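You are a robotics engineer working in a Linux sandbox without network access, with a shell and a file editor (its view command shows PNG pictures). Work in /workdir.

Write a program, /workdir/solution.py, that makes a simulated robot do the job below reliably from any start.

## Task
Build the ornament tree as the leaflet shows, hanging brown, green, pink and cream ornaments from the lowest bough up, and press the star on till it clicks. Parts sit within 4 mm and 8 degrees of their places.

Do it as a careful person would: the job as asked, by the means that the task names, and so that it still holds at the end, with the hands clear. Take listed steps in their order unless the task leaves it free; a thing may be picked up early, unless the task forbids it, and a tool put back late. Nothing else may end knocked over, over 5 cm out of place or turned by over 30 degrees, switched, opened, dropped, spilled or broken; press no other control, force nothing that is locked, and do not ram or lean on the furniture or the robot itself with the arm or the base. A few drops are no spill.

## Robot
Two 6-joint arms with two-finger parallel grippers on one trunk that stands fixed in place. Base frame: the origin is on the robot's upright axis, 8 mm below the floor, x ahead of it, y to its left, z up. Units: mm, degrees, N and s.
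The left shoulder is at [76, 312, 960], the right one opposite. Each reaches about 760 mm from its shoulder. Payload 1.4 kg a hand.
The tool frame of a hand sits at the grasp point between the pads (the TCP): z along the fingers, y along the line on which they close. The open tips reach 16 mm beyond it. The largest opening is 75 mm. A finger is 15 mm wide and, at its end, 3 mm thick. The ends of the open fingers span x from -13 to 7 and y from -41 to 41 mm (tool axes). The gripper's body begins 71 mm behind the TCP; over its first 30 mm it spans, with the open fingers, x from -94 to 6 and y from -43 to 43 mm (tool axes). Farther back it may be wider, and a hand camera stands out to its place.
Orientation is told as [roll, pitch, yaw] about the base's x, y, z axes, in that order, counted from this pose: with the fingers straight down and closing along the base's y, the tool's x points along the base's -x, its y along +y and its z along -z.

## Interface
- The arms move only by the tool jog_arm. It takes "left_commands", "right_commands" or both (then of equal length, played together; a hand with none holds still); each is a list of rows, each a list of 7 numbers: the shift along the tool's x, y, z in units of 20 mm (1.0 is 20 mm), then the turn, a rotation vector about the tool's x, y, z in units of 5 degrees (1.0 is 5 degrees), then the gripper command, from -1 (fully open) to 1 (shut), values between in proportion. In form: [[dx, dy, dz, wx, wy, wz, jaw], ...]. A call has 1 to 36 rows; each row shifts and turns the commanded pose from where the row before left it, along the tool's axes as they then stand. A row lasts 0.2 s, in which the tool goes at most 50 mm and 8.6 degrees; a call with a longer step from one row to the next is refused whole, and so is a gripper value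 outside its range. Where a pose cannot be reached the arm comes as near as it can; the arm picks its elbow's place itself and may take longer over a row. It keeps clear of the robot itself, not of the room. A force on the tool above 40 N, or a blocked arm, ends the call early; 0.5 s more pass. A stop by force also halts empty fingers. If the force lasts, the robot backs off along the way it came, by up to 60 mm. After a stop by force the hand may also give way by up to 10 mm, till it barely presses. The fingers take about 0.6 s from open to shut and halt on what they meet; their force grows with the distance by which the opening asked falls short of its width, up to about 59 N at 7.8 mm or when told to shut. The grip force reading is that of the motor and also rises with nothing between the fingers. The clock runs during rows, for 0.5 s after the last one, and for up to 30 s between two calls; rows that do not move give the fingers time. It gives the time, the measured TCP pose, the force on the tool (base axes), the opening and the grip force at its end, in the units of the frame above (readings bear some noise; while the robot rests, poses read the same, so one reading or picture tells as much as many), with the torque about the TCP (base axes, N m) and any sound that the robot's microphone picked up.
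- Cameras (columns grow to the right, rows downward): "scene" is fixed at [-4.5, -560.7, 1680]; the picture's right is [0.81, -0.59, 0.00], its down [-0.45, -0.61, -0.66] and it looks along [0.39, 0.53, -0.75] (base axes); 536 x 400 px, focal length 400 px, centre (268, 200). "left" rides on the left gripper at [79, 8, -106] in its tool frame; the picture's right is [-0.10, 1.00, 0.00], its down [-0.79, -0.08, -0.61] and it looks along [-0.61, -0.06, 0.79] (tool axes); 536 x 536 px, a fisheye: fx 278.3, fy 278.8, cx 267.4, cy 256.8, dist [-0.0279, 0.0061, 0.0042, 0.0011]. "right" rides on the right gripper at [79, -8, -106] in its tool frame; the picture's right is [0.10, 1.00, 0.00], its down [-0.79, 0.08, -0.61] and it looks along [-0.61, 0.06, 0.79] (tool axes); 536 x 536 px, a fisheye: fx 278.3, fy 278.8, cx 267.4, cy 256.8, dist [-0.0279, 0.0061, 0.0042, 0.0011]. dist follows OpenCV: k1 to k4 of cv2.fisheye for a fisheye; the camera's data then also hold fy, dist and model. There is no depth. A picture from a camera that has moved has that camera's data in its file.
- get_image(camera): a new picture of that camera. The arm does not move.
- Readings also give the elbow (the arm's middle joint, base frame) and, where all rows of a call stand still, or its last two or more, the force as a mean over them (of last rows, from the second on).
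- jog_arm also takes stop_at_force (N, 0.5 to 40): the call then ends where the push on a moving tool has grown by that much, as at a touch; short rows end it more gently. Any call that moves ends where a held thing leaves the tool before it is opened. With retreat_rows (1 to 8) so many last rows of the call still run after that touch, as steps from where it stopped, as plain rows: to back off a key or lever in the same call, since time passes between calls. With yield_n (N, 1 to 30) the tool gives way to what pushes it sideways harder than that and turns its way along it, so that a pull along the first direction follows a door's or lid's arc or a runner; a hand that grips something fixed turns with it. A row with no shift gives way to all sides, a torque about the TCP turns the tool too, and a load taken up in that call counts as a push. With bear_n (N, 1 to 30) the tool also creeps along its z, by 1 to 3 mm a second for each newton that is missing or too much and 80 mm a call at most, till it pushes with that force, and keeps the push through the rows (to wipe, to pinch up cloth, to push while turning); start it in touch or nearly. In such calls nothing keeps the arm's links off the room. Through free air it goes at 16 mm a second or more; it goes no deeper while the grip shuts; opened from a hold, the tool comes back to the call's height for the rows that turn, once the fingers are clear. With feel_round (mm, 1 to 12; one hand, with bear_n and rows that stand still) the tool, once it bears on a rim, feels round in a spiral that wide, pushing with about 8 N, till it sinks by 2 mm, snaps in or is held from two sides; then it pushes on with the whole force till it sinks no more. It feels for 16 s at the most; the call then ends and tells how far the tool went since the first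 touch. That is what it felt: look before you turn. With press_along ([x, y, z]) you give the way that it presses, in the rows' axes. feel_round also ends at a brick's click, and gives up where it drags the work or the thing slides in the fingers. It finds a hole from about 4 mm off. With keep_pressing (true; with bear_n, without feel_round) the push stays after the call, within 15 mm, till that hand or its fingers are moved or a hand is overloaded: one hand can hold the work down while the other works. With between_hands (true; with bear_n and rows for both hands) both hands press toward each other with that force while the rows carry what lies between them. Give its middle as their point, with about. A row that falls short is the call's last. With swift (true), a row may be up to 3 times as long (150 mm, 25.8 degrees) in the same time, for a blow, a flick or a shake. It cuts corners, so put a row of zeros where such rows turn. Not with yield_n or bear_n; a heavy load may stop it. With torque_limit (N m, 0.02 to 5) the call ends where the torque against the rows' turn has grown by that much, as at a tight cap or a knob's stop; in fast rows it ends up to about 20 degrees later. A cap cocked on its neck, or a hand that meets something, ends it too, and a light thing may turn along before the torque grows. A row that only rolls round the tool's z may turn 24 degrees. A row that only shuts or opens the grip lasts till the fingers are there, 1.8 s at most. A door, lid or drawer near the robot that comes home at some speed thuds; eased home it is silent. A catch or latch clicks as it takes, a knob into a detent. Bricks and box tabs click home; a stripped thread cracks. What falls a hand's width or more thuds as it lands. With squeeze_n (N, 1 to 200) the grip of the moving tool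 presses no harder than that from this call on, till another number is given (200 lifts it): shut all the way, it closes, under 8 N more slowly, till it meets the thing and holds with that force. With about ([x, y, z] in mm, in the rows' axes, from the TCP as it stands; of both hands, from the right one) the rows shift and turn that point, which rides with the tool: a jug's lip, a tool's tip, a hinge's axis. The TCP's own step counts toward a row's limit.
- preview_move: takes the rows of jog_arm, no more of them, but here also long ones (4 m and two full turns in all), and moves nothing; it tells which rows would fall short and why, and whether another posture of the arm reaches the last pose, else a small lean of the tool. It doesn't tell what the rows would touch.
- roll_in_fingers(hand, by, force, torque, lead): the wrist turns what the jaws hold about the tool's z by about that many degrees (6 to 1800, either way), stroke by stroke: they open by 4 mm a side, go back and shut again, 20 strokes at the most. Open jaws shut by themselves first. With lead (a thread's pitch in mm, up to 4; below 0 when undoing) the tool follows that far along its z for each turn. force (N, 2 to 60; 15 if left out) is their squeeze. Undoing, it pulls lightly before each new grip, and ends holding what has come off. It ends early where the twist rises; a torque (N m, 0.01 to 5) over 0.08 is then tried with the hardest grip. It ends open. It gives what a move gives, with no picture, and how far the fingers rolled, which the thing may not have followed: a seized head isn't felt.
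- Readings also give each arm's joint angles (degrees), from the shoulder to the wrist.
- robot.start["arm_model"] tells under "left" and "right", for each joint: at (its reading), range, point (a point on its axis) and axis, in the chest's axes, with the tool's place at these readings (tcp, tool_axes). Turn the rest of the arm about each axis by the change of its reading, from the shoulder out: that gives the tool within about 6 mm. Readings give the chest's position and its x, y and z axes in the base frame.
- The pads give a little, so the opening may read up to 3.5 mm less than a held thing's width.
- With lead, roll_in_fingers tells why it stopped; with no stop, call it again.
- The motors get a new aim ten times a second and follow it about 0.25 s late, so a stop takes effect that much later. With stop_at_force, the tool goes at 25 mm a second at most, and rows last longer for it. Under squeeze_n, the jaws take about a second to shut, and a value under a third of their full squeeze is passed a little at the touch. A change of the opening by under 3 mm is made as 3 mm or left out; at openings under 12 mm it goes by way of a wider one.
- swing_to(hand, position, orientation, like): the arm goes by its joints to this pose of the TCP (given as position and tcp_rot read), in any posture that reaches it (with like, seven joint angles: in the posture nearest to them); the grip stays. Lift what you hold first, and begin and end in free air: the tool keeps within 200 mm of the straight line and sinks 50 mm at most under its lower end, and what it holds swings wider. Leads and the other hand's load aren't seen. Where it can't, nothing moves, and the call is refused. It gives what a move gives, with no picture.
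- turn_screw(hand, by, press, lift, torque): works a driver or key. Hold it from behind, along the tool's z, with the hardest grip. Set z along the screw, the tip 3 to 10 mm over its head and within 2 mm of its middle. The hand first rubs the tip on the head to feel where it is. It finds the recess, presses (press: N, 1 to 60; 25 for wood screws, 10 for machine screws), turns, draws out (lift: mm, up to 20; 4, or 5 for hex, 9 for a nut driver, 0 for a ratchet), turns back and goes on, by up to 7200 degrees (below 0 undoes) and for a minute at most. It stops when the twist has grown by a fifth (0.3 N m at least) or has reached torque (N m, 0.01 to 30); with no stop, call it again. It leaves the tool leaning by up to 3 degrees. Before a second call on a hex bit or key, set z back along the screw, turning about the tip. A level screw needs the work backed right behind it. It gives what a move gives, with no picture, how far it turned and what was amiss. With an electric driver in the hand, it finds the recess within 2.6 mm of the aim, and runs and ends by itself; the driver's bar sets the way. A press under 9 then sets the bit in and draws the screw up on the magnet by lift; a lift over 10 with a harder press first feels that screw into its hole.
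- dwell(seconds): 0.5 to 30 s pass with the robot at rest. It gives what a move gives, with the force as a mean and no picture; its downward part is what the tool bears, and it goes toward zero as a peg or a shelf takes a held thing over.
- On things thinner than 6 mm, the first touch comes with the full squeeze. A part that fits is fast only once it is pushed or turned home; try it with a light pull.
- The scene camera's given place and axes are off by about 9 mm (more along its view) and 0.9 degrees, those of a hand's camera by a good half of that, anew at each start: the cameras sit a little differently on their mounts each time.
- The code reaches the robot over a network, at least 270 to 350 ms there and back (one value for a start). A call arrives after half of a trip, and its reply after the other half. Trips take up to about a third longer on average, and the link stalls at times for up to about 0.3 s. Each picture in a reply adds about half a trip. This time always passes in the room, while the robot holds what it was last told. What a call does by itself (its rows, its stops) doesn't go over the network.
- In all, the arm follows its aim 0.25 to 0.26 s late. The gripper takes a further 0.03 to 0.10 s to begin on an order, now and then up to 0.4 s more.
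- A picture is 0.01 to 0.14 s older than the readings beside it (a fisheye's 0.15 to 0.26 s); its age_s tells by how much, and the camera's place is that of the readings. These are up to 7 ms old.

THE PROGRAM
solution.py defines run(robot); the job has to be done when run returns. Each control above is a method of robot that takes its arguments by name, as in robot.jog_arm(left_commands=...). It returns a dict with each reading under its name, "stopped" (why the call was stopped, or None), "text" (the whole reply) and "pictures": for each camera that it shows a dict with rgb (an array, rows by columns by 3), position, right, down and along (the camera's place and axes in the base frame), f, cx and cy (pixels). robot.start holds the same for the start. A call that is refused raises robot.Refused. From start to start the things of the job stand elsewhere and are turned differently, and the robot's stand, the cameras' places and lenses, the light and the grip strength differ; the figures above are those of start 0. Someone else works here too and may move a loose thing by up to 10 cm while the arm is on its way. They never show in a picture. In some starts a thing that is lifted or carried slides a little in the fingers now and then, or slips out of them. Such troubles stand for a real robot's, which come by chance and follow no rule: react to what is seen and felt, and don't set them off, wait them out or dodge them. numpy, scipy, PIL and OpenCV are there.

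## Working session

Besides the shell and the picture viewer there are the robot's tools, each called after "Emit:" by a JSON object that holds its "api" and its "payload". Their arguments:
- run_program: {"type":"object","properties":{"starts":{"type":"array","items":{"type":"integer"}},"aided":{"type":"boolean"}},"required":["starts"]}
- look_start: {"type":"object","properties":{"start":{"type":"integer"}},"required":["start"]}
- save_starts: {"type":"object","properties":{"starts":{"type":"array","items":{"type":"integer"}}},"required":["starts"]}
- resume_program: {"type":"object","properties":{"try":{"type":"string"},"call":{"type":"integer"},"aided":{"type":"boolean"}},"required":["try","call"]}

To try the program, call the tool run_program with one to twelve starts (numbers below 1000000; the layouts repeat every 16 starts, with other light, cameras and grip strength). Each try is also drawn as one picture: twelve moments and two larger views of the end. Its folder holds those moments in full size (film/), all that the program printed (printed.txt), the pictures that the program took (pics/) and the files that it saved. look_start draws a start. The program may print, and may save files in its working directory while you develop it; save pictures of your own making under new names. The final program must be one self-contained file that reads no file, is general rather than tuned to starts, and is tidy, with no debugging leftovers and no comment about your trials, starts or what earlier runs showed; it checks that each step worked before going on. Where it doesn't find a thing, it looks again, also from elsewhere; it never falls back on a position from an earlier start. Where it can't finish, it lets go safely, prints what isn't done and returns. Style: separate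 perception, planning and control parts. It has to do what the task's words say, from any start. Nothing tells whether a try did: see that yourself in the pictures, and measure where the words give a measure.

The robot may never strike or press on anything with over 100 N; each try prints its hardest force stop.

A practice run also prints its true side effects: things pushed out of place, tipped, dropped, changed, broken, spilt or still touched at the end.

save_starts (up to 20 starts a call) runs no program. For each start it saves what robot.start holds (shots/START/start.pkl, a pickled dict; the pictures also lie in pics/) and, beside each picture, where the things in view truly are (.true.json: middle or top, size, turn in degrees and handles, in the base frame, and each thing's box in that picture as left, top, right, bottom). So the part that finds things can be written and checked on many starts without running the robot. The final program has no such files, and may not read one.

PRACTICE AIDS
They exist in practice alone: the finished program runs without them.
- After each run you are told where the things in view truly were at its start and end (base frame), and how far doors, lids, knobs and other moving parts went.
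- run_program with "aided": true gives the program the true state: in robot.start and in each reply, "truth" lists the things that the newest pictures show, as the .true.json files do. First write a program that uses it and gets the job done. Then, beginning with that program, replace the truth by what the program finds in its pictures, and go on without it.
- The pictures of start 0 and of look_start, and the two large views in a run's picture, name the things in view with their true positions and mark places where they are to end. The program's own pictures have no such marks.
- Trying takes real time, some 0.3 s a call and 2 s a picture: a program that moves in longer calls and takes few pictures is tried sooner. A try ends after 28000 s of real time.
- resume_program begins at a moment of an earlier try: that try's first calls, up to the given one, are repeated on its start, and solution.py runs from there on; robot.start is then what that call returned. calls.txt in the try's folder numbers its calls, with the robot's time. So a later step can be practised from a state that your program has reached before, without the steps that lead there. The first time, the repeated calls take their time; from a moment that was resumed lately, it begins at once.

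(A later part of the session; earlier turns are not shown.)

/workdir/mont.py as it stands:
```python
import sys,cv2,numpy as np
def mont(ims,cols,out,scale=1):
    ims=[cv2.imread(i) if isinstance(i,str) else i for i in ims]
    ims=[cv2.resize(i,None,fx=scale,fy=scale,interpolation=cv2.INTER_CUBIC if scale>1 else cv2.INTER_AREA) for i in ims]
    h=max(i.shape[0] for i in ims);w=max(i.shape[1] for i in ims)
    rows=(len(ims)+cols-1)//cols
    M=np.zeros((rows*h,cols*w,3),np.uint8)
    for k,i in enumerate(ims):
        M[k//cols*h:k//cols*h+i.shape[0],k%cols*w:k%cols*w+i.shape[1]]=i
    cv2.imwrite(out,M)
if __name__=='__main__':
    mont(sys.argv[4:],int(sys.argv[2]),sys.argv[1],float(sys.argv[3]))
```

```bash
cd /workdir && cat src/i_grasp.py; cat tr.sh; cat mk.sh
```

```text
# =============================================================================
# Planning: grasps, hand-overs and places
# =============================================================================

# By how much a hand opens wider than a part: as a rule, and in a tight corner.
SPARE, TIGHT = 11.0, 6.0
# The opening of a hand that pushes a part.
FORK = 12
# Where the forearm is, is less well known than where the hand is.
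PADDING = 12.0
# The room that a hand keeps from the tree if it can: a bough swivels at the lightest touch.
BERTH = 6.0
HOVER = 12.0
APPROACH = 45.0
WIGGLE = 4.0
CORNERS = (QUARTERS @ turn(EZ, 45))[:, :3, 0]
FIRMEST = 200.0
STAR_PUSHES = (3, 6, 9, 13, 17, 21, 25, 29, 33)


@dataclass
class Grasps:
    """Tool poses in a part's frame, the spots, widths and forces of their grips, and their merits for carrying and placing."""

    tool: np.ndarray
    spot: np.ndarray
    width: np.ndarray
    force: np.ndarray
    carrying: np.ndarray
    placing: np.ndarray

    def __getitem__(self, index):
        return Grasps(*(values[index] for values in vars(self).values()))

    @property
    def gape(self):
        """How wide a hand opens to take the part from the other one."""
        return np.maximum(self.width + SPARE + 3, 30)


def hand_gaps(side, tools, openings, blocks):
    """The least distance from the blocks of a hand at each of the tool poses."""
    least, steps = np.zeros(len(tools)), np.round(openings / 2) * 2
    for opening in np.unique(steps):
        chosen = np.flatnonzero(steps == opening)
        for batch in np.array_split(chosen, len(chosen) // 2000 + 1):
            least[batch] = gaps(carried_spheres(tools[batch], hand_spheres(side, opening)), blocks).min(-1)
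    return least


def breadth(limb, along):
    return np.interp(abs(along), [16, limb.shape.wires[0][0, 0]], [25, 13])


@cache
def grasps_for(kind):
    """Random grasps of a kind of part, in which the hand touches it only with the pads."""
    random, count = np.random.default_rng(0), {"bough": 40000, "star": 40000}.get(kind.family, 10000)
    spin, depth, style = random.uniform([0, 2, 0], [360, 7, 1], (count, 3)).T
    spot, (slant, carrying, placing) = np.zeros((count, 3)), np.zeros((3, count))
    approach, force = random.uniform(0, 360, count), np.full(count, 30.0)
    if kind.family == "bough":
        length, flat, askew = kind.shape.wires[0][0, 0], style < 0.2, style > 0.4
        spot[:, 0] = random.uniform(8 - length, length - 8, count) * np.where(askew, 1, random.random(count))
        spin = random.choice([0, 180], count)
        slant = askew * random.uniform(-40, 40, count) + flat * random.choice([-90, 90], count)
        across, lean = breadth(kind, spot[:, 0]), np.radians(abs(slant))
        width = across * np.cos(lean) + 12 * np.sin(lean)
        # A slanted grip holds two opposite edges, of which one lies deeper between the fingers.
        stagger = askew * abs(across * np.sin(lean) - 12 * np.cos(lean))
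        # Fingertips that lean along the bough reach down with a corner.
        corner = 6 * abs(np.sin(np.radians(approach))) * (random.random(count) < 0.5) * (lean < 0.2)
        depth = depth + (5 + corner) * ~flat - stagger / 2 * (lean > 0.2)
        carrying = -abs(spot[:, 0]) / np.where(flat, 80, 20) - askew * (1 + lean * (depth - 4))
        # Held by its edges, a bough would pivot in the fingers and jam on the post.
        placing, force = np.where(flat, -abs(spot[:, 0]) / 20, -np.inf), np.where(askew, 25, FIRMEST)
    elif kind.family == "trunk":
        spot[:, 2] = random.uniform(-18, 23, count)
        width, carrying = 34 - 0.16 * spot[:, 2], -abs(spot[:, 2]) / 60
    elif kind.family == "bead":
        width = np.full(count, 31.0)
    elif kind.family == "star":
        # By the tube, by the faces, or from a point to the opposite notch.
        style = np.digitize(style, [0.6, 0.75])
        point, over = 72 * random.integers(1, 5, count) * (style == 2), random.choice([0, 180], count)
        outward = np.choose(style, [random.uniform(-41, -32, count), random.uniform(0, 8, count), 5])
        spot = outward[:, None] * (rotation(point[:, None] * EY) @ EZ)
        spin, slant = np.choose(style, [spin, over, 90]), (style == 2) * (point + over + 90)
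        width, depth = np.choose(style, [20.0, 10, 50]), depth + np.choose(style, [5, 4, 6])
        carrying, placing = np.choose(style, [0, 0, -3]), np.choose(style, [0, -1, -np.inf])
        # Pinched hard or aslant by its rim, the star would spring out of the fingers.
        carrying, force = carrying - (style == 2) * abs(wrap(approach - 90, 180)) / 15, np.where(style == 2, 7, FIRMEST)
    else:
        slant, width = random.normal(0, 4 if "drop" in kind.name else 30, count), np.full(count, ORNAMENT)
        carrying, force = -abs(slant) / 90, np.full(count, 4.0)
    tool = frame(spot) @ turn(EZ, spin) @ turn(EX, slant) @ turn(EY, approach) @ frame(-depth[:, None] * EZ)
    if kind is STAR:
        # Fingers that graze a point as they close on the tube twist the star.
        grazing = (style == 0) & (hand_gaps(1, tool, width, kind.blocks[1:]) < 1.8)
        carrying, placing = carrying - grazing, np.where(grazing, -np.inf, placing)
    grasps = Grasps(tool, spot, width, force, carrying - (depth / 16) ** 2, placing)
    return grasps[hand_gaps(1, tool, width + 6, kind.blocks) > 0]


def lifted(tool, heights):
    """The tool drawn upward within the plane of its fingers."""
    closing = tool[..., :3, 1]
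    return frame(np.asarray(heights, float)[:, None] * unit(EZ - closing * closing[..., 2:])[..., None, :]) @ tool[..., None, :, :]


def withdrawn(tool, distances):
    return tool[..., None, :, :] @ frame(-np.asarray(distances, float)[:, None] * EZ)


def rocking(corner, vigour):
    """Poses, relative to the post's top, that dip one corner of a square hole over it, then level and wiggle it down."""
    rows = np.arange(34)
    shift, height, tilt, wiggle = (np.interp(rows, [0, 4, 12, 27, 32, 33], course) for course in (
        [4, 4, -3, -3, 0, 0], [3, -2, -2.5, -5, -9, -10.5], [4, 4, 4, -2 / vigour, 0, 0], [0, 0, 1, 1, 0, 0]))
    return (frame(np.sqrt(vigour) * shift[:, None] * corner + height[:, None] * EZ) @ turn(np.cross(EZ, corner), vigour * tilt)
            @ turn(EZ, (WIGGLE - 2 + 1.5 * vigour) * wiggle * np.sin(rows * np.pi / 3)))


def circling(vigour):
    """Poses, relative to the pin's top, that circle a round hole over it while they sink."""
    phases = np.linspace(0, 1080, 19)
    shifts = (1 + vigour) * np.sin(np.radians(phases / 6))[:, None] * (rotation(phases[:, None] * EZ) @ EX)
    return np.concatenate([raised(frame(), [3]), raised(frame(shifts), np.linspace(0, -7, 19)), raised(frame(), [-9, -10.5])])


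def ease(model, legs, wanted, strict=True):
    """How easily an arm runs through legs (tool poses by grasp, openings, blocks), for the wanted grasps."""
    least_slack, least_room = (5, 1) if strict else (1.5, -2)
    slack, room = np.where(wanted, 99.0, -99.0), np.full(len(wanted), FAR)
    for tools, _, _ in legs:
        left = slack > least_slack
        slack[left] = np.minimum(slack[left], model.slack(model.solve(tools[left])).min(-1))
    for tools, openings, blocks in legs:
        steps = np.round(openings / 2) * 2
        for k, opening in itertools.product(range(tools.shape[1]), np.unique(steps)):
            left = (slack > least_slack) & (room > least_room) & (steps == opening)
            if left.any():
                space = Space(model, blocks, opening, padding=PADDING)
                room[left] = np.minimum(room[left], space.clearance(model.solve(tools[left, k])))
    merit = -5 / np.maximum(slack, 1) - 3 / np.maximum(room + 1, 1)
    return np.where((slack > least_slack) & (room > least_room), merit, -np.inf)


def inland(table, places):
    """How far places are from the table's edges."""
    return (table.half - abs(apply(inverse(table.pose), places)))[:, :2].min(1)


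def varied(tools, merit, count, apart=25.0):
    """Indices of the best tool poses that differ clearly from each other."""
    merit, chosen = merit.copy(), []
    marks = apply(tools, np.array([[0, 0, 0], [0, 0, -70], [70, 0, -70]]))
    while len(chosen) < count and merit.max() > -np.inf:
        chosen.append(merit.argmax())
        merit[norm(marks - marks[chosen[-1]]).max(-1) < apart] = -np.inf
    return np.array(chosen, int)


@dataclass(eq=False)
class Step:
    """One part's way onto the tree, as its poses in the stand's frame; an ornament's step names that of its bough."""

    kind: Kind
    way: np.ndarray
    limb: object = None

    def variants(self, fineness):
        """(cost, way): the way itself, and makeshifts that leave the part to swing or slide into its place."""
        if self.kind.family == "ornament":
            ring = frame(RING_HEIGHT * EZ)
            grid = itertools.product(*(range(-most, most + 1, step // fineness) for most, step in ((80, 20), (20, 20), (32, 16))))
            return [(norm(np.divide(turns, (11, 8, 5.5))), self.way @ ring @ frame(axes=rotation(turns)) @ inverse(ring))
                    for turns in grid]
        heights = {"bough": (0, 25, 70, 130), "star": (0,)}.get(self.kind.family, (0, 25))
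        return [(height / 25, raised(self.way, [0, 0, height])) for height in heights
                if height < self.way[1, 2, 3] - self.way[2, 2, 3] - 12]


@dataclass
class Route:
    step: Step
    way: np.ndarray
    cost: float


def hook_way(limb):
    """An ornament's poses in a bough's frame: before the hook's tip, round its dip, and hanging."""
    _, dip, tip = limb.shape.wires[0]
    return frame(np.array([tip + [HOVER, 0, -1], dip + [1, 0, 3], dip - [0, 0, 10]]) - RING_HEIGHT * EZ)


def leaflet_stages():
    """The leaflet's stages in their order; the steps within a stage may be taken in any order."""
    stages, height = [], DOME - POST
    for level, (limb, trinket) in enumerate(zip(BOUGHS, ORNAMENTS)):
        for kind in (BEAD if level else TRUNK, limb):
            way = frame((np.array([[PIN + HOVER], [0], [height]]) + kind.height / 2) * EZ) @ turn(EZ, 90 * level)
            stages.append([Step(kind, way)])
            height += kind.height
        stages.append([Step(trinket, way[-1] @ end @ hook_way(limb), stages[-1][0]) for end in limb.alike])
    return stages + [[Step(STAR, frame((np.array([[PIN + HOVER], [PIN], [0]]) + STAR_TUBE) * EZ))]]


@dataclass
class Meeting:
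    """A hand-over: the giver's posture and the taker's grasp."""

    merit: float
    joints: np.ndarray
    grasp: Grasps


class Planner:
    """Finds how a part gets to one of its places: in one hand, or passed from hand to hand.

    The anchors tell, for each step that may be taken, the frame in which its way counts. The leeway is the cost of
    the makeshifts that it puts up with, and caprice makes it try other grasps than the best ones.
    """

    def __init__(self, models, anchors, blocks, table, random, leeway=0.0, caprice=0.0):
        self.models, self.anchors, self.blocks, self.table, self.random = models, anchors, blocks, table, random
        self.kind, self.leeway = next(iter(anchors)).kind, leeway
        grasps = grasps_for(self.kind)
        self.grasps = replace(grasps, carrying=grasps.carrying - caprice * random.random(len(grasps.tool)) ** 0.2)
        self.placeable, self.offers = cache(self.placeable), cache(self.offers)

    def partner(self, model):
        return self.models[model is self.models[0]]

    def routes(self, dearest, fineness=1):
        """All routes up to a cost, the cheaper ones first."""
        return sorted((Route(step, way @ alike, cost) for step in self.anchors for cost, way in step.variants(fineness)
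                       if cost <= dearest for alike in self.kind.alike), key=lambda route: route.cost)

    def placing(self, model, grasps, route, strict=True):
        """For each grasp, the merit of taking the part along a route and letting go of it."""
        way = self.anchors[route.step] @ route.way
        dense = np.concatenate([way[:1]] + [straight(a, b, 25) for a, b in itertools.pairwise(way)])[::-1]
        wanted, cost = grasps.placing > -np.inf, route.cost - grasps.placing
        if self.kind is STAR:
            pressing = model.solve(way[-1] @ grasps.tool)
            wanted &= model.slack(pressing + STAR_PUSHES[-1] * model.give(pressing)) > 3 * strict
        elif self.kind.family == "ornament":
            wanted &= gaps(carried_spheres(dense, self.kind.spheres[:1]), self.blocks).min() > -5
        else:
            dense = np.concatenate([dense, way[1] @ turn(EZ, [WIGGLE, -WIGGLE])])
            rocked = way[1] @ turn(CORNERS, 6) @ grasps.tool[wanted, None]
            cost[wanted] += np.mean(model.slack(model.solve(rocked)) < 3, -1) * 4
        leaving = withdrawn(way[-1] @ grasps.tool, [0, 15, 30, APPROACH])
        legs = [(dense @ grasps.tool[:, None], grasps.width, self.blocks),
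                (leaving, grasps.width + SPARE, self.blocks + Part(self.kind, way[-1]).blocks)]
        merit = ease(model, legs, wanted, strict) - cost
        hangs = (merit > -np.inf) & bool(route.step.limb)
        room = hand_gaps(model.side, leaving[hangs, 0], grasps.width[hangs] + SPARE, self.blocks)
        merit[hangs] -= 0.5 * np.maximum(BERTH - room, 0)
        return merit

    def placeable(self, model):
        return self.grasps.carrying + np.max([self.placing(model, self.grasps, route) for route in self.routes(self.leeway)], 0)

    def route_for(self, model, grasp):
        """The best route for an arm that holds the part like this; None if there is none."""
        best, chosen = -np.inf, None
        for route in self.routes(self.leeway + 2.9, fineness=2):
            if route.cost < -best and (merit := self.placing(model, grasp, route, strict=False)[0]) > best:
                best, chosen = merit, route
        return chosen

    def offers(self, model, count=2500):
        """Postures in which an arm may hold a part out to the other one, and their merits."""
        places = self.random.uniform([300, -130, 880], [540, 130, 1160], (count, 3))
        pitch, roll, spin = self.random.uniform([-135, -80, -112], [0, 80, 112], (count, 3)).T
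        joints = model.solve(frame(places) @ tool_axes(bearing(places - model.base[:3, 3]), pitch, roll) @ turn(EZ, spin))
        merit = np.minimum(inland(self.table, places) - 200, 0) / 150 - (places[:, 2] - 880) / 600
        merit -= 5 / np.maximum(model.slack(joints), 1)
        good = Space(model, self.blocks).clearance(joints) > 25
        return joints[good], merit[good]

    def finger_room(self, giver, held, taken):
        """The least gap between the two hands as the taker comes in and the giver draws back."""
        between, room = inverse(held.tool) @ taken.tool, FAR
        for opening, back, ahead in ((0, 0, (0, 20, APPROACH)), (SPARE, 0, (0,)), (SPARE, 20, (0,)), (SPARE, APPROACH, (0,))):
            hand = [Cluster(carried_spheres(frame(-back * EZ), hand_spheres(giver.side, round(held.width[0] + opening))))]
            for distance in ahead:
                tools = between @ frame(-distance * EZ)
                room = np.minimum(room, hand_gaps(-giver.side, tools, taken.width if opening else taken.gape, hand))
        return room

    def arm_room(self, giver, held, meeting):
        """The least gap round the arms at a hand-over, but for that between the hands."""
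        taker, tool = self.partner(giver), giver.tool(meeting.joints)
        giving = Space(giver, self.blocks, held.width[0], carried_spheres(inverse(held.tool[0]), self.kind.spheres))
        taking = Space(taker, self.blocks)
        joints = taker.solve(withdrawn(tool @ inverse(held.tool[0]) @ meeting.grasp.tool[0], [0, APPROACH]))
        room = min(giving.clearance(giver.solve(withdrawn(tool, [0, APPROACH]))).min(), taking.clearance(joints).min())
        if room < 0:
            return room
        spheres, (links, hand) = taking.spheres(taker.links(joints)), giving.obstacles(meeting.joints)
        return min(room, gaps(spheres, [links]).min(), gaps(spheres[:, :ARM_SPHERES], [hand]).min())

    def still_meets(self, giver, held, meeting):
        return self.finger_room(giver, held, meeting.grasp)[0] > 1.5 and self.arm_room(giver, held, meeting) > 8

    def meetings(self, giver, held, merit):
        """Hand-overs from a grasp to grasps of the other hand with the given merits, the better ones first."""
        taker, (postures, offer_merit) = self.partner(giver), self.offers(giver)
        if self.kind.family == "bough":
            # Seen end on, a bough is hard to aim at.
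            merit = merit + np.minimum(norm(apply(self.grasps.tool, CAMERA)[:, 1:]) - 80, 0) / 25
        chosen = np.union1d(varied(self.grasps.tool, merit, 200, 12), varied(self.grasps.tool, merit, 150, 45))
        room = self.finger_room(giver, held, self.grasps[chosen])
        chosen, merit = chosen[room > 4], merit[chosen[room > 4]] - 8 / room[room > 4]
        parts = giver.tool(postures) @ inverse(held.tool[0])
        for k in varied(self.grasps.tool[chosen], merit, 40) if len(chosen) else ():
            taken = self.grasps[chosen[k:k + 1]]
            slack = taker.slack(taker.solve(withdrawn(parts @ taken.tool[0], [0, APPROACH]))).min(-1)
            total = np.where(slack > 8, merit[k] + offer_merit - 10 / np.maximum(slack, 1), -np.inf)
            meetings = (Meeting(total[p], postures[p], taken) for p in np.argsort(-total)[:min(5, np.count_nonzero(slack > 8))])
            yield from itertools.islice((meeting for meeting in meetings if self.arm_room(giver, held, meeting) > 18), 1)

    def meeting(self, giver, held, twice=True):
        """The best hand-over after which the taker can place the part, or else pass it back for that."""
        taker = self.partner(giver)
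        found = list(itertools.islice(self.meetings(giver, held, self.placeable(taker)), 4))
        if twice and not found:
            for meeting in itertools.islice(self.meetings(giver, held, self.grasps.carrying + self.grasps.placing), 8):
                if second := self.meeting(taker, meeting.grasp, twice=False):
                    found.append(Meeting(meeting.merit + second.merit, meeting.joints, meeting.grasp))
        return max(found, key=lambda meeting: meeting.merit, default=None)

    def picking(self, model, part, bed, spare):
        """For each grasp, the merit of taking up a loose part with the hand opened wider than it by the spare."""
        tools = lifted(part.pose @ self.grasps.tool, [0, 7, 14, 22, 32, APPROACH])
        width, blocks = self.grasps.width, self.blocks + bed
        return ease(model, [(tools, width + spare, blocks), (tools[:, :1], width, blocks)], width > 0) - (SPARE - spare) / 3

    def pick(self, part, bed):
        """(merit, arm model, grasp, spare) for taking up a loose part with as few hand-overs as may be; None if there is none."""
        spares = (SPARE, TIGHT)
        by_spare = {model: np.array([self.picking(model, part, bed, spare) for spare in spares]) for model in self.models}
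        picking = {model: merits.max(0) for model, merits in by_spare.items()}
        direct = {model: merit + self.placeable(model) for model, merit in picking.items() if merit.max() > -np.inf}
        options = [(merit.max(), model, merit.argmax()) for model, merit in direct.items() if merit.max() > -np.inf]
        for good_enough, count, apart, twice in ((-5, 6, 25, False), (-6.5, 10, 70, False), (-np.inf, 2, 25, True)):
            if any(merit > good_enough for merit, _, _ in options):
                break
            for model, merit in picking.items():
                for k in varied(self.grasps.tool, merit + self.grasps.carrying, count, apart):
                    if meeting := self.meeting(model, self.grasps[[k]], twice):
                        options.append((merit[k] + self.grasps.carrying[k] + meeting.merit, model, k))
        if options:
            merit, model, k = max(options, key=lambda option: option[0])
            return merit, model, self.grasps[[k]], spares[by_spare[model][:, k].argmax()]


def building_ease(models, world, stand, random):
    """How easily the arms reach all places of a tree that is turned like this stand."""
    blocks, total = world.blocks(), 0.0
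    for step in itertools.chain(*leaflet_stages()):
        if step.kind.family in ("bough", "ornament"):
            planner = Planner(models, {step: stand}, blocks, world.table, random)
            total += max(*(planner.placeable(model).max() for model in models), -10)
            if step.kind.family == "ornament" and gaps(carried_spheres(stand @ step.way, step.kind.spheres), world.blocks()).min() < 0:
                total -= 50
        blocks = blocks + Part(step.kind, stand @ step.way[-1]).blocks
    return total


def room_round(kind, poses, blocks, table):
    """How far a part that lies in each of the poses is from all but the table."""
    return gaps(carried_spheres(poses, kind.spheres), [block for block in blocks if block is not table]).min(-1)


def stretch(model, places):
    """How far places are from the distance at which an arm works best."""
    return abs(norm((places - model.base[:3, 3])[:, :2]) - 360)


def shoving(model, part, blocks, bed, table, random, count=12000):
    """(merit, tool poses, shift): how the fingertips come down beside a loose part and push it to a handier spot."""
    kind, level, opening = part.kind, part.kind.lowest(part.pose), np.full(count, FORK)
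    course, behind, length, share, pitch, roll, spin = random.uniform(
        [0, 15, 30, 0, -70, -40, -115], [360, 55, 130, 0.4, 10, 40, 115], (count, 7)).T
    way = rotation(course[:, None] * EZ) @ EX
    tips, shifts = part.place - behind[:, None] * way, length[:, None] * way
    start = frame(tips) @ tool_axes(bearing(tips - model.base[:3, 3]), pitch, roll) @ turn(EZ, spin) @ frame(-16 * EZ)
    lowest = apply(start, hand_spheres(model.side, FORK)[:4, :3])[..., 2].min(-1)
    start = raised(start, level + 4 + share * (part.place[2] - level) - lowest)
    end = frame(shifts + (behind[:, None] - 15) * way) @ start
    tools = np.stack([raised(start, APPROACH), raised(start, 15), start, frame(shifts / 2) @ start, end, raised(end, APPROACH)], 1)
    room = room_round(kind, frame(np.linspace(0, 1, 6)[:, None, None] * shifts) @ part.pose, blocks, table)
    wanted = (room.min(0) > np.minimum(room[0], 0) - 1) & (inland(table, part.place + shifts) > 60)
    merit = ease(model, [(tools[:, :3], opening, blocks + bed + part.blocks), (tools[:, 3:], opening, blocks)], wanted)
    merit += room[-1] / 20 - stretch(model, part.place + shifts) / 50 - behind / 30
    return merit.max(), tools[merit.argmax(), ::2], shifts[merit.argmax()]


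def nudging(model, limb, swivel, blocks, random, count=8000):
    """(merit, tool poses): how a fingertip comes up to the side of a bough on the tree and pushes it back by its swivel."""
    length, sense, opening = limb.kind.shape.wires[0][0, 0], -np.sign(swivel), np.full(count, FORK)
    ends = limb.pose @ turn(EZ, -swivel) @ random.choice(limb.kind.alike, count)
    out, low, pitch, roll, spin = random.uniform([0.5, 0, -110, -80, -115], [0.9, 6, 0, 80, 115], (count, 5)).T
    tips, way = (ends @ frame(np.outer(out * length, EX) - np.outer(low, EZ)))[:, :3, 3], sense * ends[:, :3, 1]
    tools = frame(tips) @ tool_axes(bearing(tips - model.base[:3, 3]), pitch, roll) @ turn(EZ, spin) @ frame(-16 * EZ)
    edges = np.linspace(FINGER[:3], FINGER[1:4], 8).reshape(-1, 3) + FORK / 2 * EY
    x, y, z = apply(inverse(ends) @ tools, np.vstack([edges, edges * [1, -1, 1]])).T
    overlap = np.where(abs(z) < 5.5, sense * y + breadth(limb.kind, x) / 2, -FAR).max(0)
    tools = frame(-(overlap[:, None] + [APPROACH, 30, 15, 0])[..., None] * way[:, None]) @ tools[:, None]
    merit = ease(model, [(tools, opening, widened(blocks, BERTH)), (tools[:, :3], opening, limb.blocks)], overlap > 5)
    merit += 3 * out + 2 * np.sum(tools[:, 0, :3, 2] * way, -1)
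    return merit.max(), tools[merit.argmax(), [0, 2, 3]]


def untwisting(model, trinket, twist, blocks):
    """(merit, grasp) for taking hold of an ornament on its hook and turning it back by its twist."""
    grasps = grasps_for(trinket.kind)
    legs = [(withdrawn(pose @ grasps.tool, [0, 15, 30, APPROACH]), grasps.width + SPARE, widened(blocks, BERTH / 2))
            for pose in trinket.pose @ turn(EZ, [0, -twist / 2, -twist])]
    merit = 3 * ease(model, legs, grasps.placing > -np.inf) + grasps.placing + grasps.carrying
    return merit.max(), grasps[[merit.argmax()]]


def unloading(model, load, opening, blocks, table, random, count=6000):
    """A tool pose in which a held part all but rests on a free spot of the table."""
    kind = load.kind
    spots = apply(table.pose, random.uniform(-1, 1, (count, 3)) * (table.half - 90) * [1, 1, 0] + table.half * EZ)
    tilt, drop = random.exponential(8, count), 2 + random.exponential(6, count)
    poses = turn(EZ, random.uniform(0, 360, count)) @ turn(EX, tilt) @ turn(EZ, random.uniform(0, 360, count))
    poses = poses @ random.choice(kind.rests.reshape(-1, 4, 4), count) @ random.choice(kind.alike, count)
    poses = frame(spots) @ raised(poses, drop - kind.lowest(poses))
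    tools, room = poses @ inverse(load.pose), room_round(kind, poses, blocks, table)
    legs = [(np.concatenate([lifted(tools, [0, APPROACH]), withdrawn(tools, [APPROACH])], 1), np.full(count, opening + SPARE), blocks)]
    merit = ease(model, legs, room > 10) + room / 15 - tilt / 8 - drop / 5 - (stretch(model, spots) / 70) ** 2
    if merit.max() == -np.inf:
        raise Setback(f"found no place to put the {kind.name} down")
    return tools[merit.argmax()]


#!/bin/bash
for d in runs/$1_start*; do echo "## $d  pass $(grep -c ^PASS $d/log.txt) route $(grep -c ^ROUTE $d/log.txt) reroute $(grep -c ^REROUTE $d/log.txt) peck $(grep -c ^PECK $d/log.txt)"; grep -n -E "^(Trying|Giving|Not done|The tree|The hands|NOWAY|SHOVE|NUDGE|REVIEW|!!)" $d/log.txt | grep -v -E "heard: ?(a )?(snap|click)" | grep -v -E "[0-9] head pan" | head -25 | tr -s ' ' | sed -E 's/lead \[[^]]*\]//' | cut -c1-220; done
#!/bin/bash
# usage: mk.sh SECONDS file... ; builds a practice solution.py with a hard real-time watchdog
T=$1; shift
( sed "s/WATCHDOG_S/$T/" src/dog.py; cat "$@" ) > solution.py && python3 -m py_compile solution.py && date
```

```bash
cd /workdir && cat t68.py; ls runs/032_start70 | grep -v -E "^(p[0-9]+.pkl|d[0-9]+.png)" | head -40; cat fin.py; cat dev.py
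```

```text
exec(open('dev.py').read())
R=[];IM=[]
for run in sys.argv[2:]:
    d='runs/'+run;L=open(f'{d}/log.txt').read().splitlines()
    calls=[l.split() for l in open(f'{d}/calls.txt')];pt=[float(c[1]) for c in calls if c[3]=='get_image'];ct=[];t=0
    for l in L:
        w=l.lstrip('! ').split()
        if len(w)>2 and w[0].isdigit() and w[1] in 'lr': t=float(w[0])
        if l.startswith('CONFIRM True'): ct.append(t+1.5)
    last={}
    for j,t in enumerate(pt):
        k=min(sum(c<t+15 for c in ct),17)
        if k<3: continue
        p=P(run,j)
        if p.load or norm(last.get(p.hand,0)-p.eye)<10: continue
        last[p.hand]=p.eye;W=W_of(run,k)
        for i,s in enumerate(list(W.built)):
            if not s.limb: continue
            pose=W.stand@W.built[s].pose;e=apply(inverse(pose),p.eye)-42*EZ
            if norm(e)>215 or angle(e,EZ)>55 or abs(90-angle(e,EX))<14 or sample(p.free,p.project(apply(pose,s.kind.corners))).min()<1: continue
            y=W.twist(W.built[s],p);R.append([int(run[9:]),i+1,j,abs(90-angle(e,EX)),abs(90-angle(e,EY)),norm(e),np.nan if y is None else y])
pickle.dump((R,IM),open(sys.argv[1],'wb'))
calls.txt
film
film.png
log.txt
pics
printed.txt
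solution.py
w1.pkl
w10.pkl
w11.pkl
w12.pkl
w13.pkl
w14.pkl
w15.pkl
w16.pkl
w17.pkl
w2.pkl
w3.pkl
w4.pkl
w5.pkl
w6.pkl
w7.pkl
w8.pkl
w9.pkl
watchdog.txt
# fin.py RUN : last review pictures of each try (needs the practice pickles)
exec(open('dev.py').read());ims=[]
for d in sorted(glob.glob(f'runs/{sys.argv[1]}_start*')):
    run=d[5:];n=len(glob.glob(d+'/p[0-9]*.pkl'));k=max(int(f.split('/w')[-1][:-4]) for f in glob.glob(d+'/w[0-9]*.pkl'));W=W_of(run,k)
    A=[P(run,j) for j in range(n-4,n)];c=apply(W.stand,[0,0,-70.])
    for ax in (1,0):
        p=max(A,key=lambda p:abs(unit((p.eye-c)*[1,1,0])@W.stand[:3,ax]));r=unit(np.cross(c-p.eye,EZ));u=np.cross(r,unit(c-p.eye))
        im=ortho(p,c,r,u,(-115,115),(-150,190),0.75,0,1.15);cv2.putText(im,run,(3,14),0,0.5,(0,0,255));ims.append(im)
ims+=[0*ims[0]]*(-len(ims)%6)
cv2.imwrite('v/fin.png',np.vstack([np.hstack(ims[k:k+6]) for k in range(0,len(ims),6)]))
import os
os.environ['OMP_NUM_THREADS']='1';os.environ['OPENBLAS_NUM_THREADS']='1'
import time,glob,pickle,json,sys
for _f in sorted(glob.glob('/workdir/src/[a-z]_*.py')): exec(compile(open(_f).read(),_f,'exec'))
np.set_printoptions(precision=2,suppress=True,linewidth=170)
from mont import mont
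def rpy_pose(p,r): return frame(p,Rotation.from_euler('xyz',r,degrees=True).as_matrix()@np.diag([-1.,1,-1]))
def mounts(s):
    d=pickle.load(open(f'/workdir/shots/{s}/start.pkl','rb'))
    return {h:inverse(rpy_pose(d[h+'_position'],d[h+'_tcp_rot']))@stated_camera(d['pictures'][h]) for h in HANDS}
def crop(p,c,half,scale,pts=None,flip=True,gain=1):
    u=p.project(np.asarray(c,float)) if len(c)==3 else np.asarray(c,float);s=-scale if flip else scale;W=round(2*half*scale)
    M=np.array([[s,0,W/2-s*u[0]],[0,s,W/2-s*u[1]]]);im=cv2.warpAffine(cv2.convertScaleAbs(p.rgb[...,::-1],alpha=gain),M,(W,W),flags=cv2.INTER_CUBIC)
    for k,P in enumerate(pts or []):
        P=np.atleast_2d(P);uv=p.project(P) if P.shape[-1]==3 else P
        for x in uv*s+M[:,2]:
            if abs(x).max()<1e4: cv2.circle(im,tuple(int(v) for v in np.round(x*4)),4,[(0,0,255),(255,255,0),(255,0,255),(0,255,0)][k%4],-1,cv2.LINE_AA,2)
    return im
def pics(path):
    out=[]
    for d in pickle.load(open(path,'rb')) if isinstance(path,str) else path:
        p=Picture.__new__(Picture);p.__dict__.update(d);out.append(p)
    return out
def ortho(p,origin,ax,ay,xr,yr,res=0.25,grid=10,gain=1):
    xs=np.arange(xr[0],xr[1],res);ys=np.arange(yr[1],yr[0],-res)
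    uv=p.project(np.asarray(origin,float)+xs[None,:,None]*ax+ys[:,None,None]*ay).astype(np.float32)
    im=cv2.remap(cv2.convertScaleAbs(p.rgb[...,::-1],alpha=gain),uv,None,cv2.INTER_CUBIC)
    if grid:
        for x in range(int(np.ceil(xr[0]/grid))*grid,int(xr[1]),grid):
            for y in range(int(np.ceil(yr[0]/grid))*grid,int(yr[1]),grid):
                cv2.circle(im,(int(round((x-xr[0])/res)),int(round((yr[1]-y)/res))),2 if x%(5*grid)==0 and y%(5*grid)==0 else 1,(0,0,255) if x==0 or y==0 else (255,255,0),-1)
    return im
def cal(s):
    P,E,L=pickle.load(open(f'/workdir/cal/{s}.pkl','rb'));return pics(P),{h:ArmModel(h,E[h]) for h in HANDS},L

def show(gs,p,half=None,size=300,c=None,gain=1.3):
    g=gs[0];c=g.pose[:3,3] if c is None else c;h=(half or 45)*278/norm(c-p.eye)
    return crop(p,c,h,size/2/h,[apply(g.pose,m[1]) for g in gs for m in visible_marks(g,gs,p)],gain=gain)
def truth(s):
    T={}
    for f in glob.glob(f'/workdir/shots/{s}/pics/*.true.json'):
        for t in json.load(open(f))['things']: T[(t['name'],*t['centre'])]=t
    return list(T.values())
def true_places(s,kind,T):
    t=truth(s);st=[x for x in t if 'stand' in x['name']][0];d=T[:3,3]-np.add(st['centre'],[0,0,112.5])
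    w=kind.name.split();return [(x['centre']+d,x['yaw'],x['tilt']) for x in t if all(a in x['name'].split() for a in w) and (kind is not TRUNK or 'turned' in x['name'])]
def world(s): return pickle.load(open(f'/workdir/cal/w{s}.pkl','rb'))
def edges(b):
    if b.cylinder: return apply(b.pose,circle(b.half[0],16)+b.half[2]*EZ)
    c=mirrored(b.half);return apply(b.pose,np.concatenate([np.linspace(p,q,30) for p,q in itertools.combinations(c,2) if (p!=q).sum()==1]))
def snapped(s):
    W=world(s)
    for p in W.loose:
        if p.kind.family=='bough' or angle(p.pose[:3,2],EZ)<8: p.pose=frame([*p.place[:2],W.height+18+{'bough':14,'bead':17.5,'trunk':32.5,'ornament':22}[p.kind.family]])@turn(EZ,bearing(p.pose[:3,0]))
    K={k.name:k for k in KIT}
    for p in W.loose: p.kind=K[p.kind.name]
    return W

KINDS={k.name:k for k in KIT}
def P(run,k): return pics(f'/workdir/runs/{run}/p{k}.pkl')[0]
def pairs(run):
    """(holder picture, other picture) taken one after the other"""
    n=len(glob.glob(f'/workdir/runs/{run}/p[0-9]*.pkl'));A=[P(run,k) for k in range(22,n)];k=0
    while k<len(A)-1:
        a,b=A[k],A[k+1]
        if a.load and not b.load and a.hand!=b.hand and norm(b.eye-a.tool[:3,3])<300 and angle(a.tool[:3,3]-b.eye,b.pose[:3,2])<60: yield a,b;k+=1
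        k+=1
def spot_of(a):
    if len(a.load)>2: return a.load[2]
    return inverse(a.load[1])[:3,3]*{'bough':EX,'trunk':EZ,'star':EZ}.get(KINDS[a.load[0]].family,0)
def survey_pics(run,n=18):
    A=[P(run,k) for k in range(n)]
    for p in A:
        for k in ('free','colours','likeness'): vars(p).pop(k,None)
    return A
def W_of(run,k):
    w=pickle.load(open(f'/workdir/runs/{run}/w{k}.pkl','rb'));W=World.__new__(World);W.stand=w['stand'];W.height=w['height'];W.mirages=[]
    mk=lambda ds:[Block(**d) for d in ds];W.fixtures,W.boards=map(mk,w['blocks']);W.table,W.leaflet=W.fixtures[:2]
    W.loose=[Part(KINDS[n],p) for n,p in w['loose']];W.stages=leaflet_stages();S=list(itertools.chain(*W.stages));W.built={}
    for n,p in w['built']: W.built[min((s for s in S if s.kind.name==n),key=lambda s:norm((s.way[-1]-p)[:3,3]))]=Part(KINDS[n],p)
    return W
def fingers(p): return np.concatenate([along_line(apply(p.tool,(FINGERTIP+p.opening/2*EY)*[1,s,1]),1.5)[0] for s in (1,-1)])
def marks(gs,p): return [apply(g.pose,m[1]) for g in gs for m in visible_marks(g,gs,p)]
_P=P
def P(run,k):
    p=_P(run,k)
    for n in ('free','colours','likeness'): vars(p).pop(n,None)
    if int(run[:3])<=18:
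        d=frame([1.2,0,-.7]);p.tool=p.tool@d
        if getattr(p,'load',None): p.load=(p.load[0],inverse(d)@p.load[1],*p.load[2:])
    return p
def aims(run):
    """(a,b,world) for pairs at the tree"""
    Ws=[W_of(run,k) for k in range(1,18) if os.path.exists(f'/workdir/runs/{run}/w{k}.pkl')];lvl=0
    for a,b in pairs(run):
        kind=KINDS[a.load[0]];p=a.tool@a.load[1]
        if kind.family=='ornament':
            lvl=ORNAMENTS.index(kind)+1;k=4*lvl-2
            if len(Ws)<k: continue
            if len(Ws)>k and norm(Ws[k].tree[-1].place-p[:3,3])>70: k+=1
            W=Ws[k-1];s=min(W.stages[3*lvl-1],key=lambda s:norm((W.stand@s.way[0]-p)[:3,3]))
            if norm(apply(W.stand@s.way[0],42*EZ)-apply(p,42*EZ))<30: yield a,b,W,s
        else:
            k={'trunk':0,'bead':4*lvl,'bough':4*lvl+1,'star':16}[kind.family];W=copy.copy(Ws[min(max(k,1),len(Ws))-1])
            if not k: W.built={}
            if norm((p-W.stand)[:2,3])<15 and p[2,3]-W.stand[2,3]<90: yield a,b,W,None
def models_of(run):
    M={}
    for k in range(24,200):
        p=P(run,k);M[p.hand]=ArmModel(p.hand,p.errors)
        if len(M)==2: return [M[h] for h in HANDS]
```

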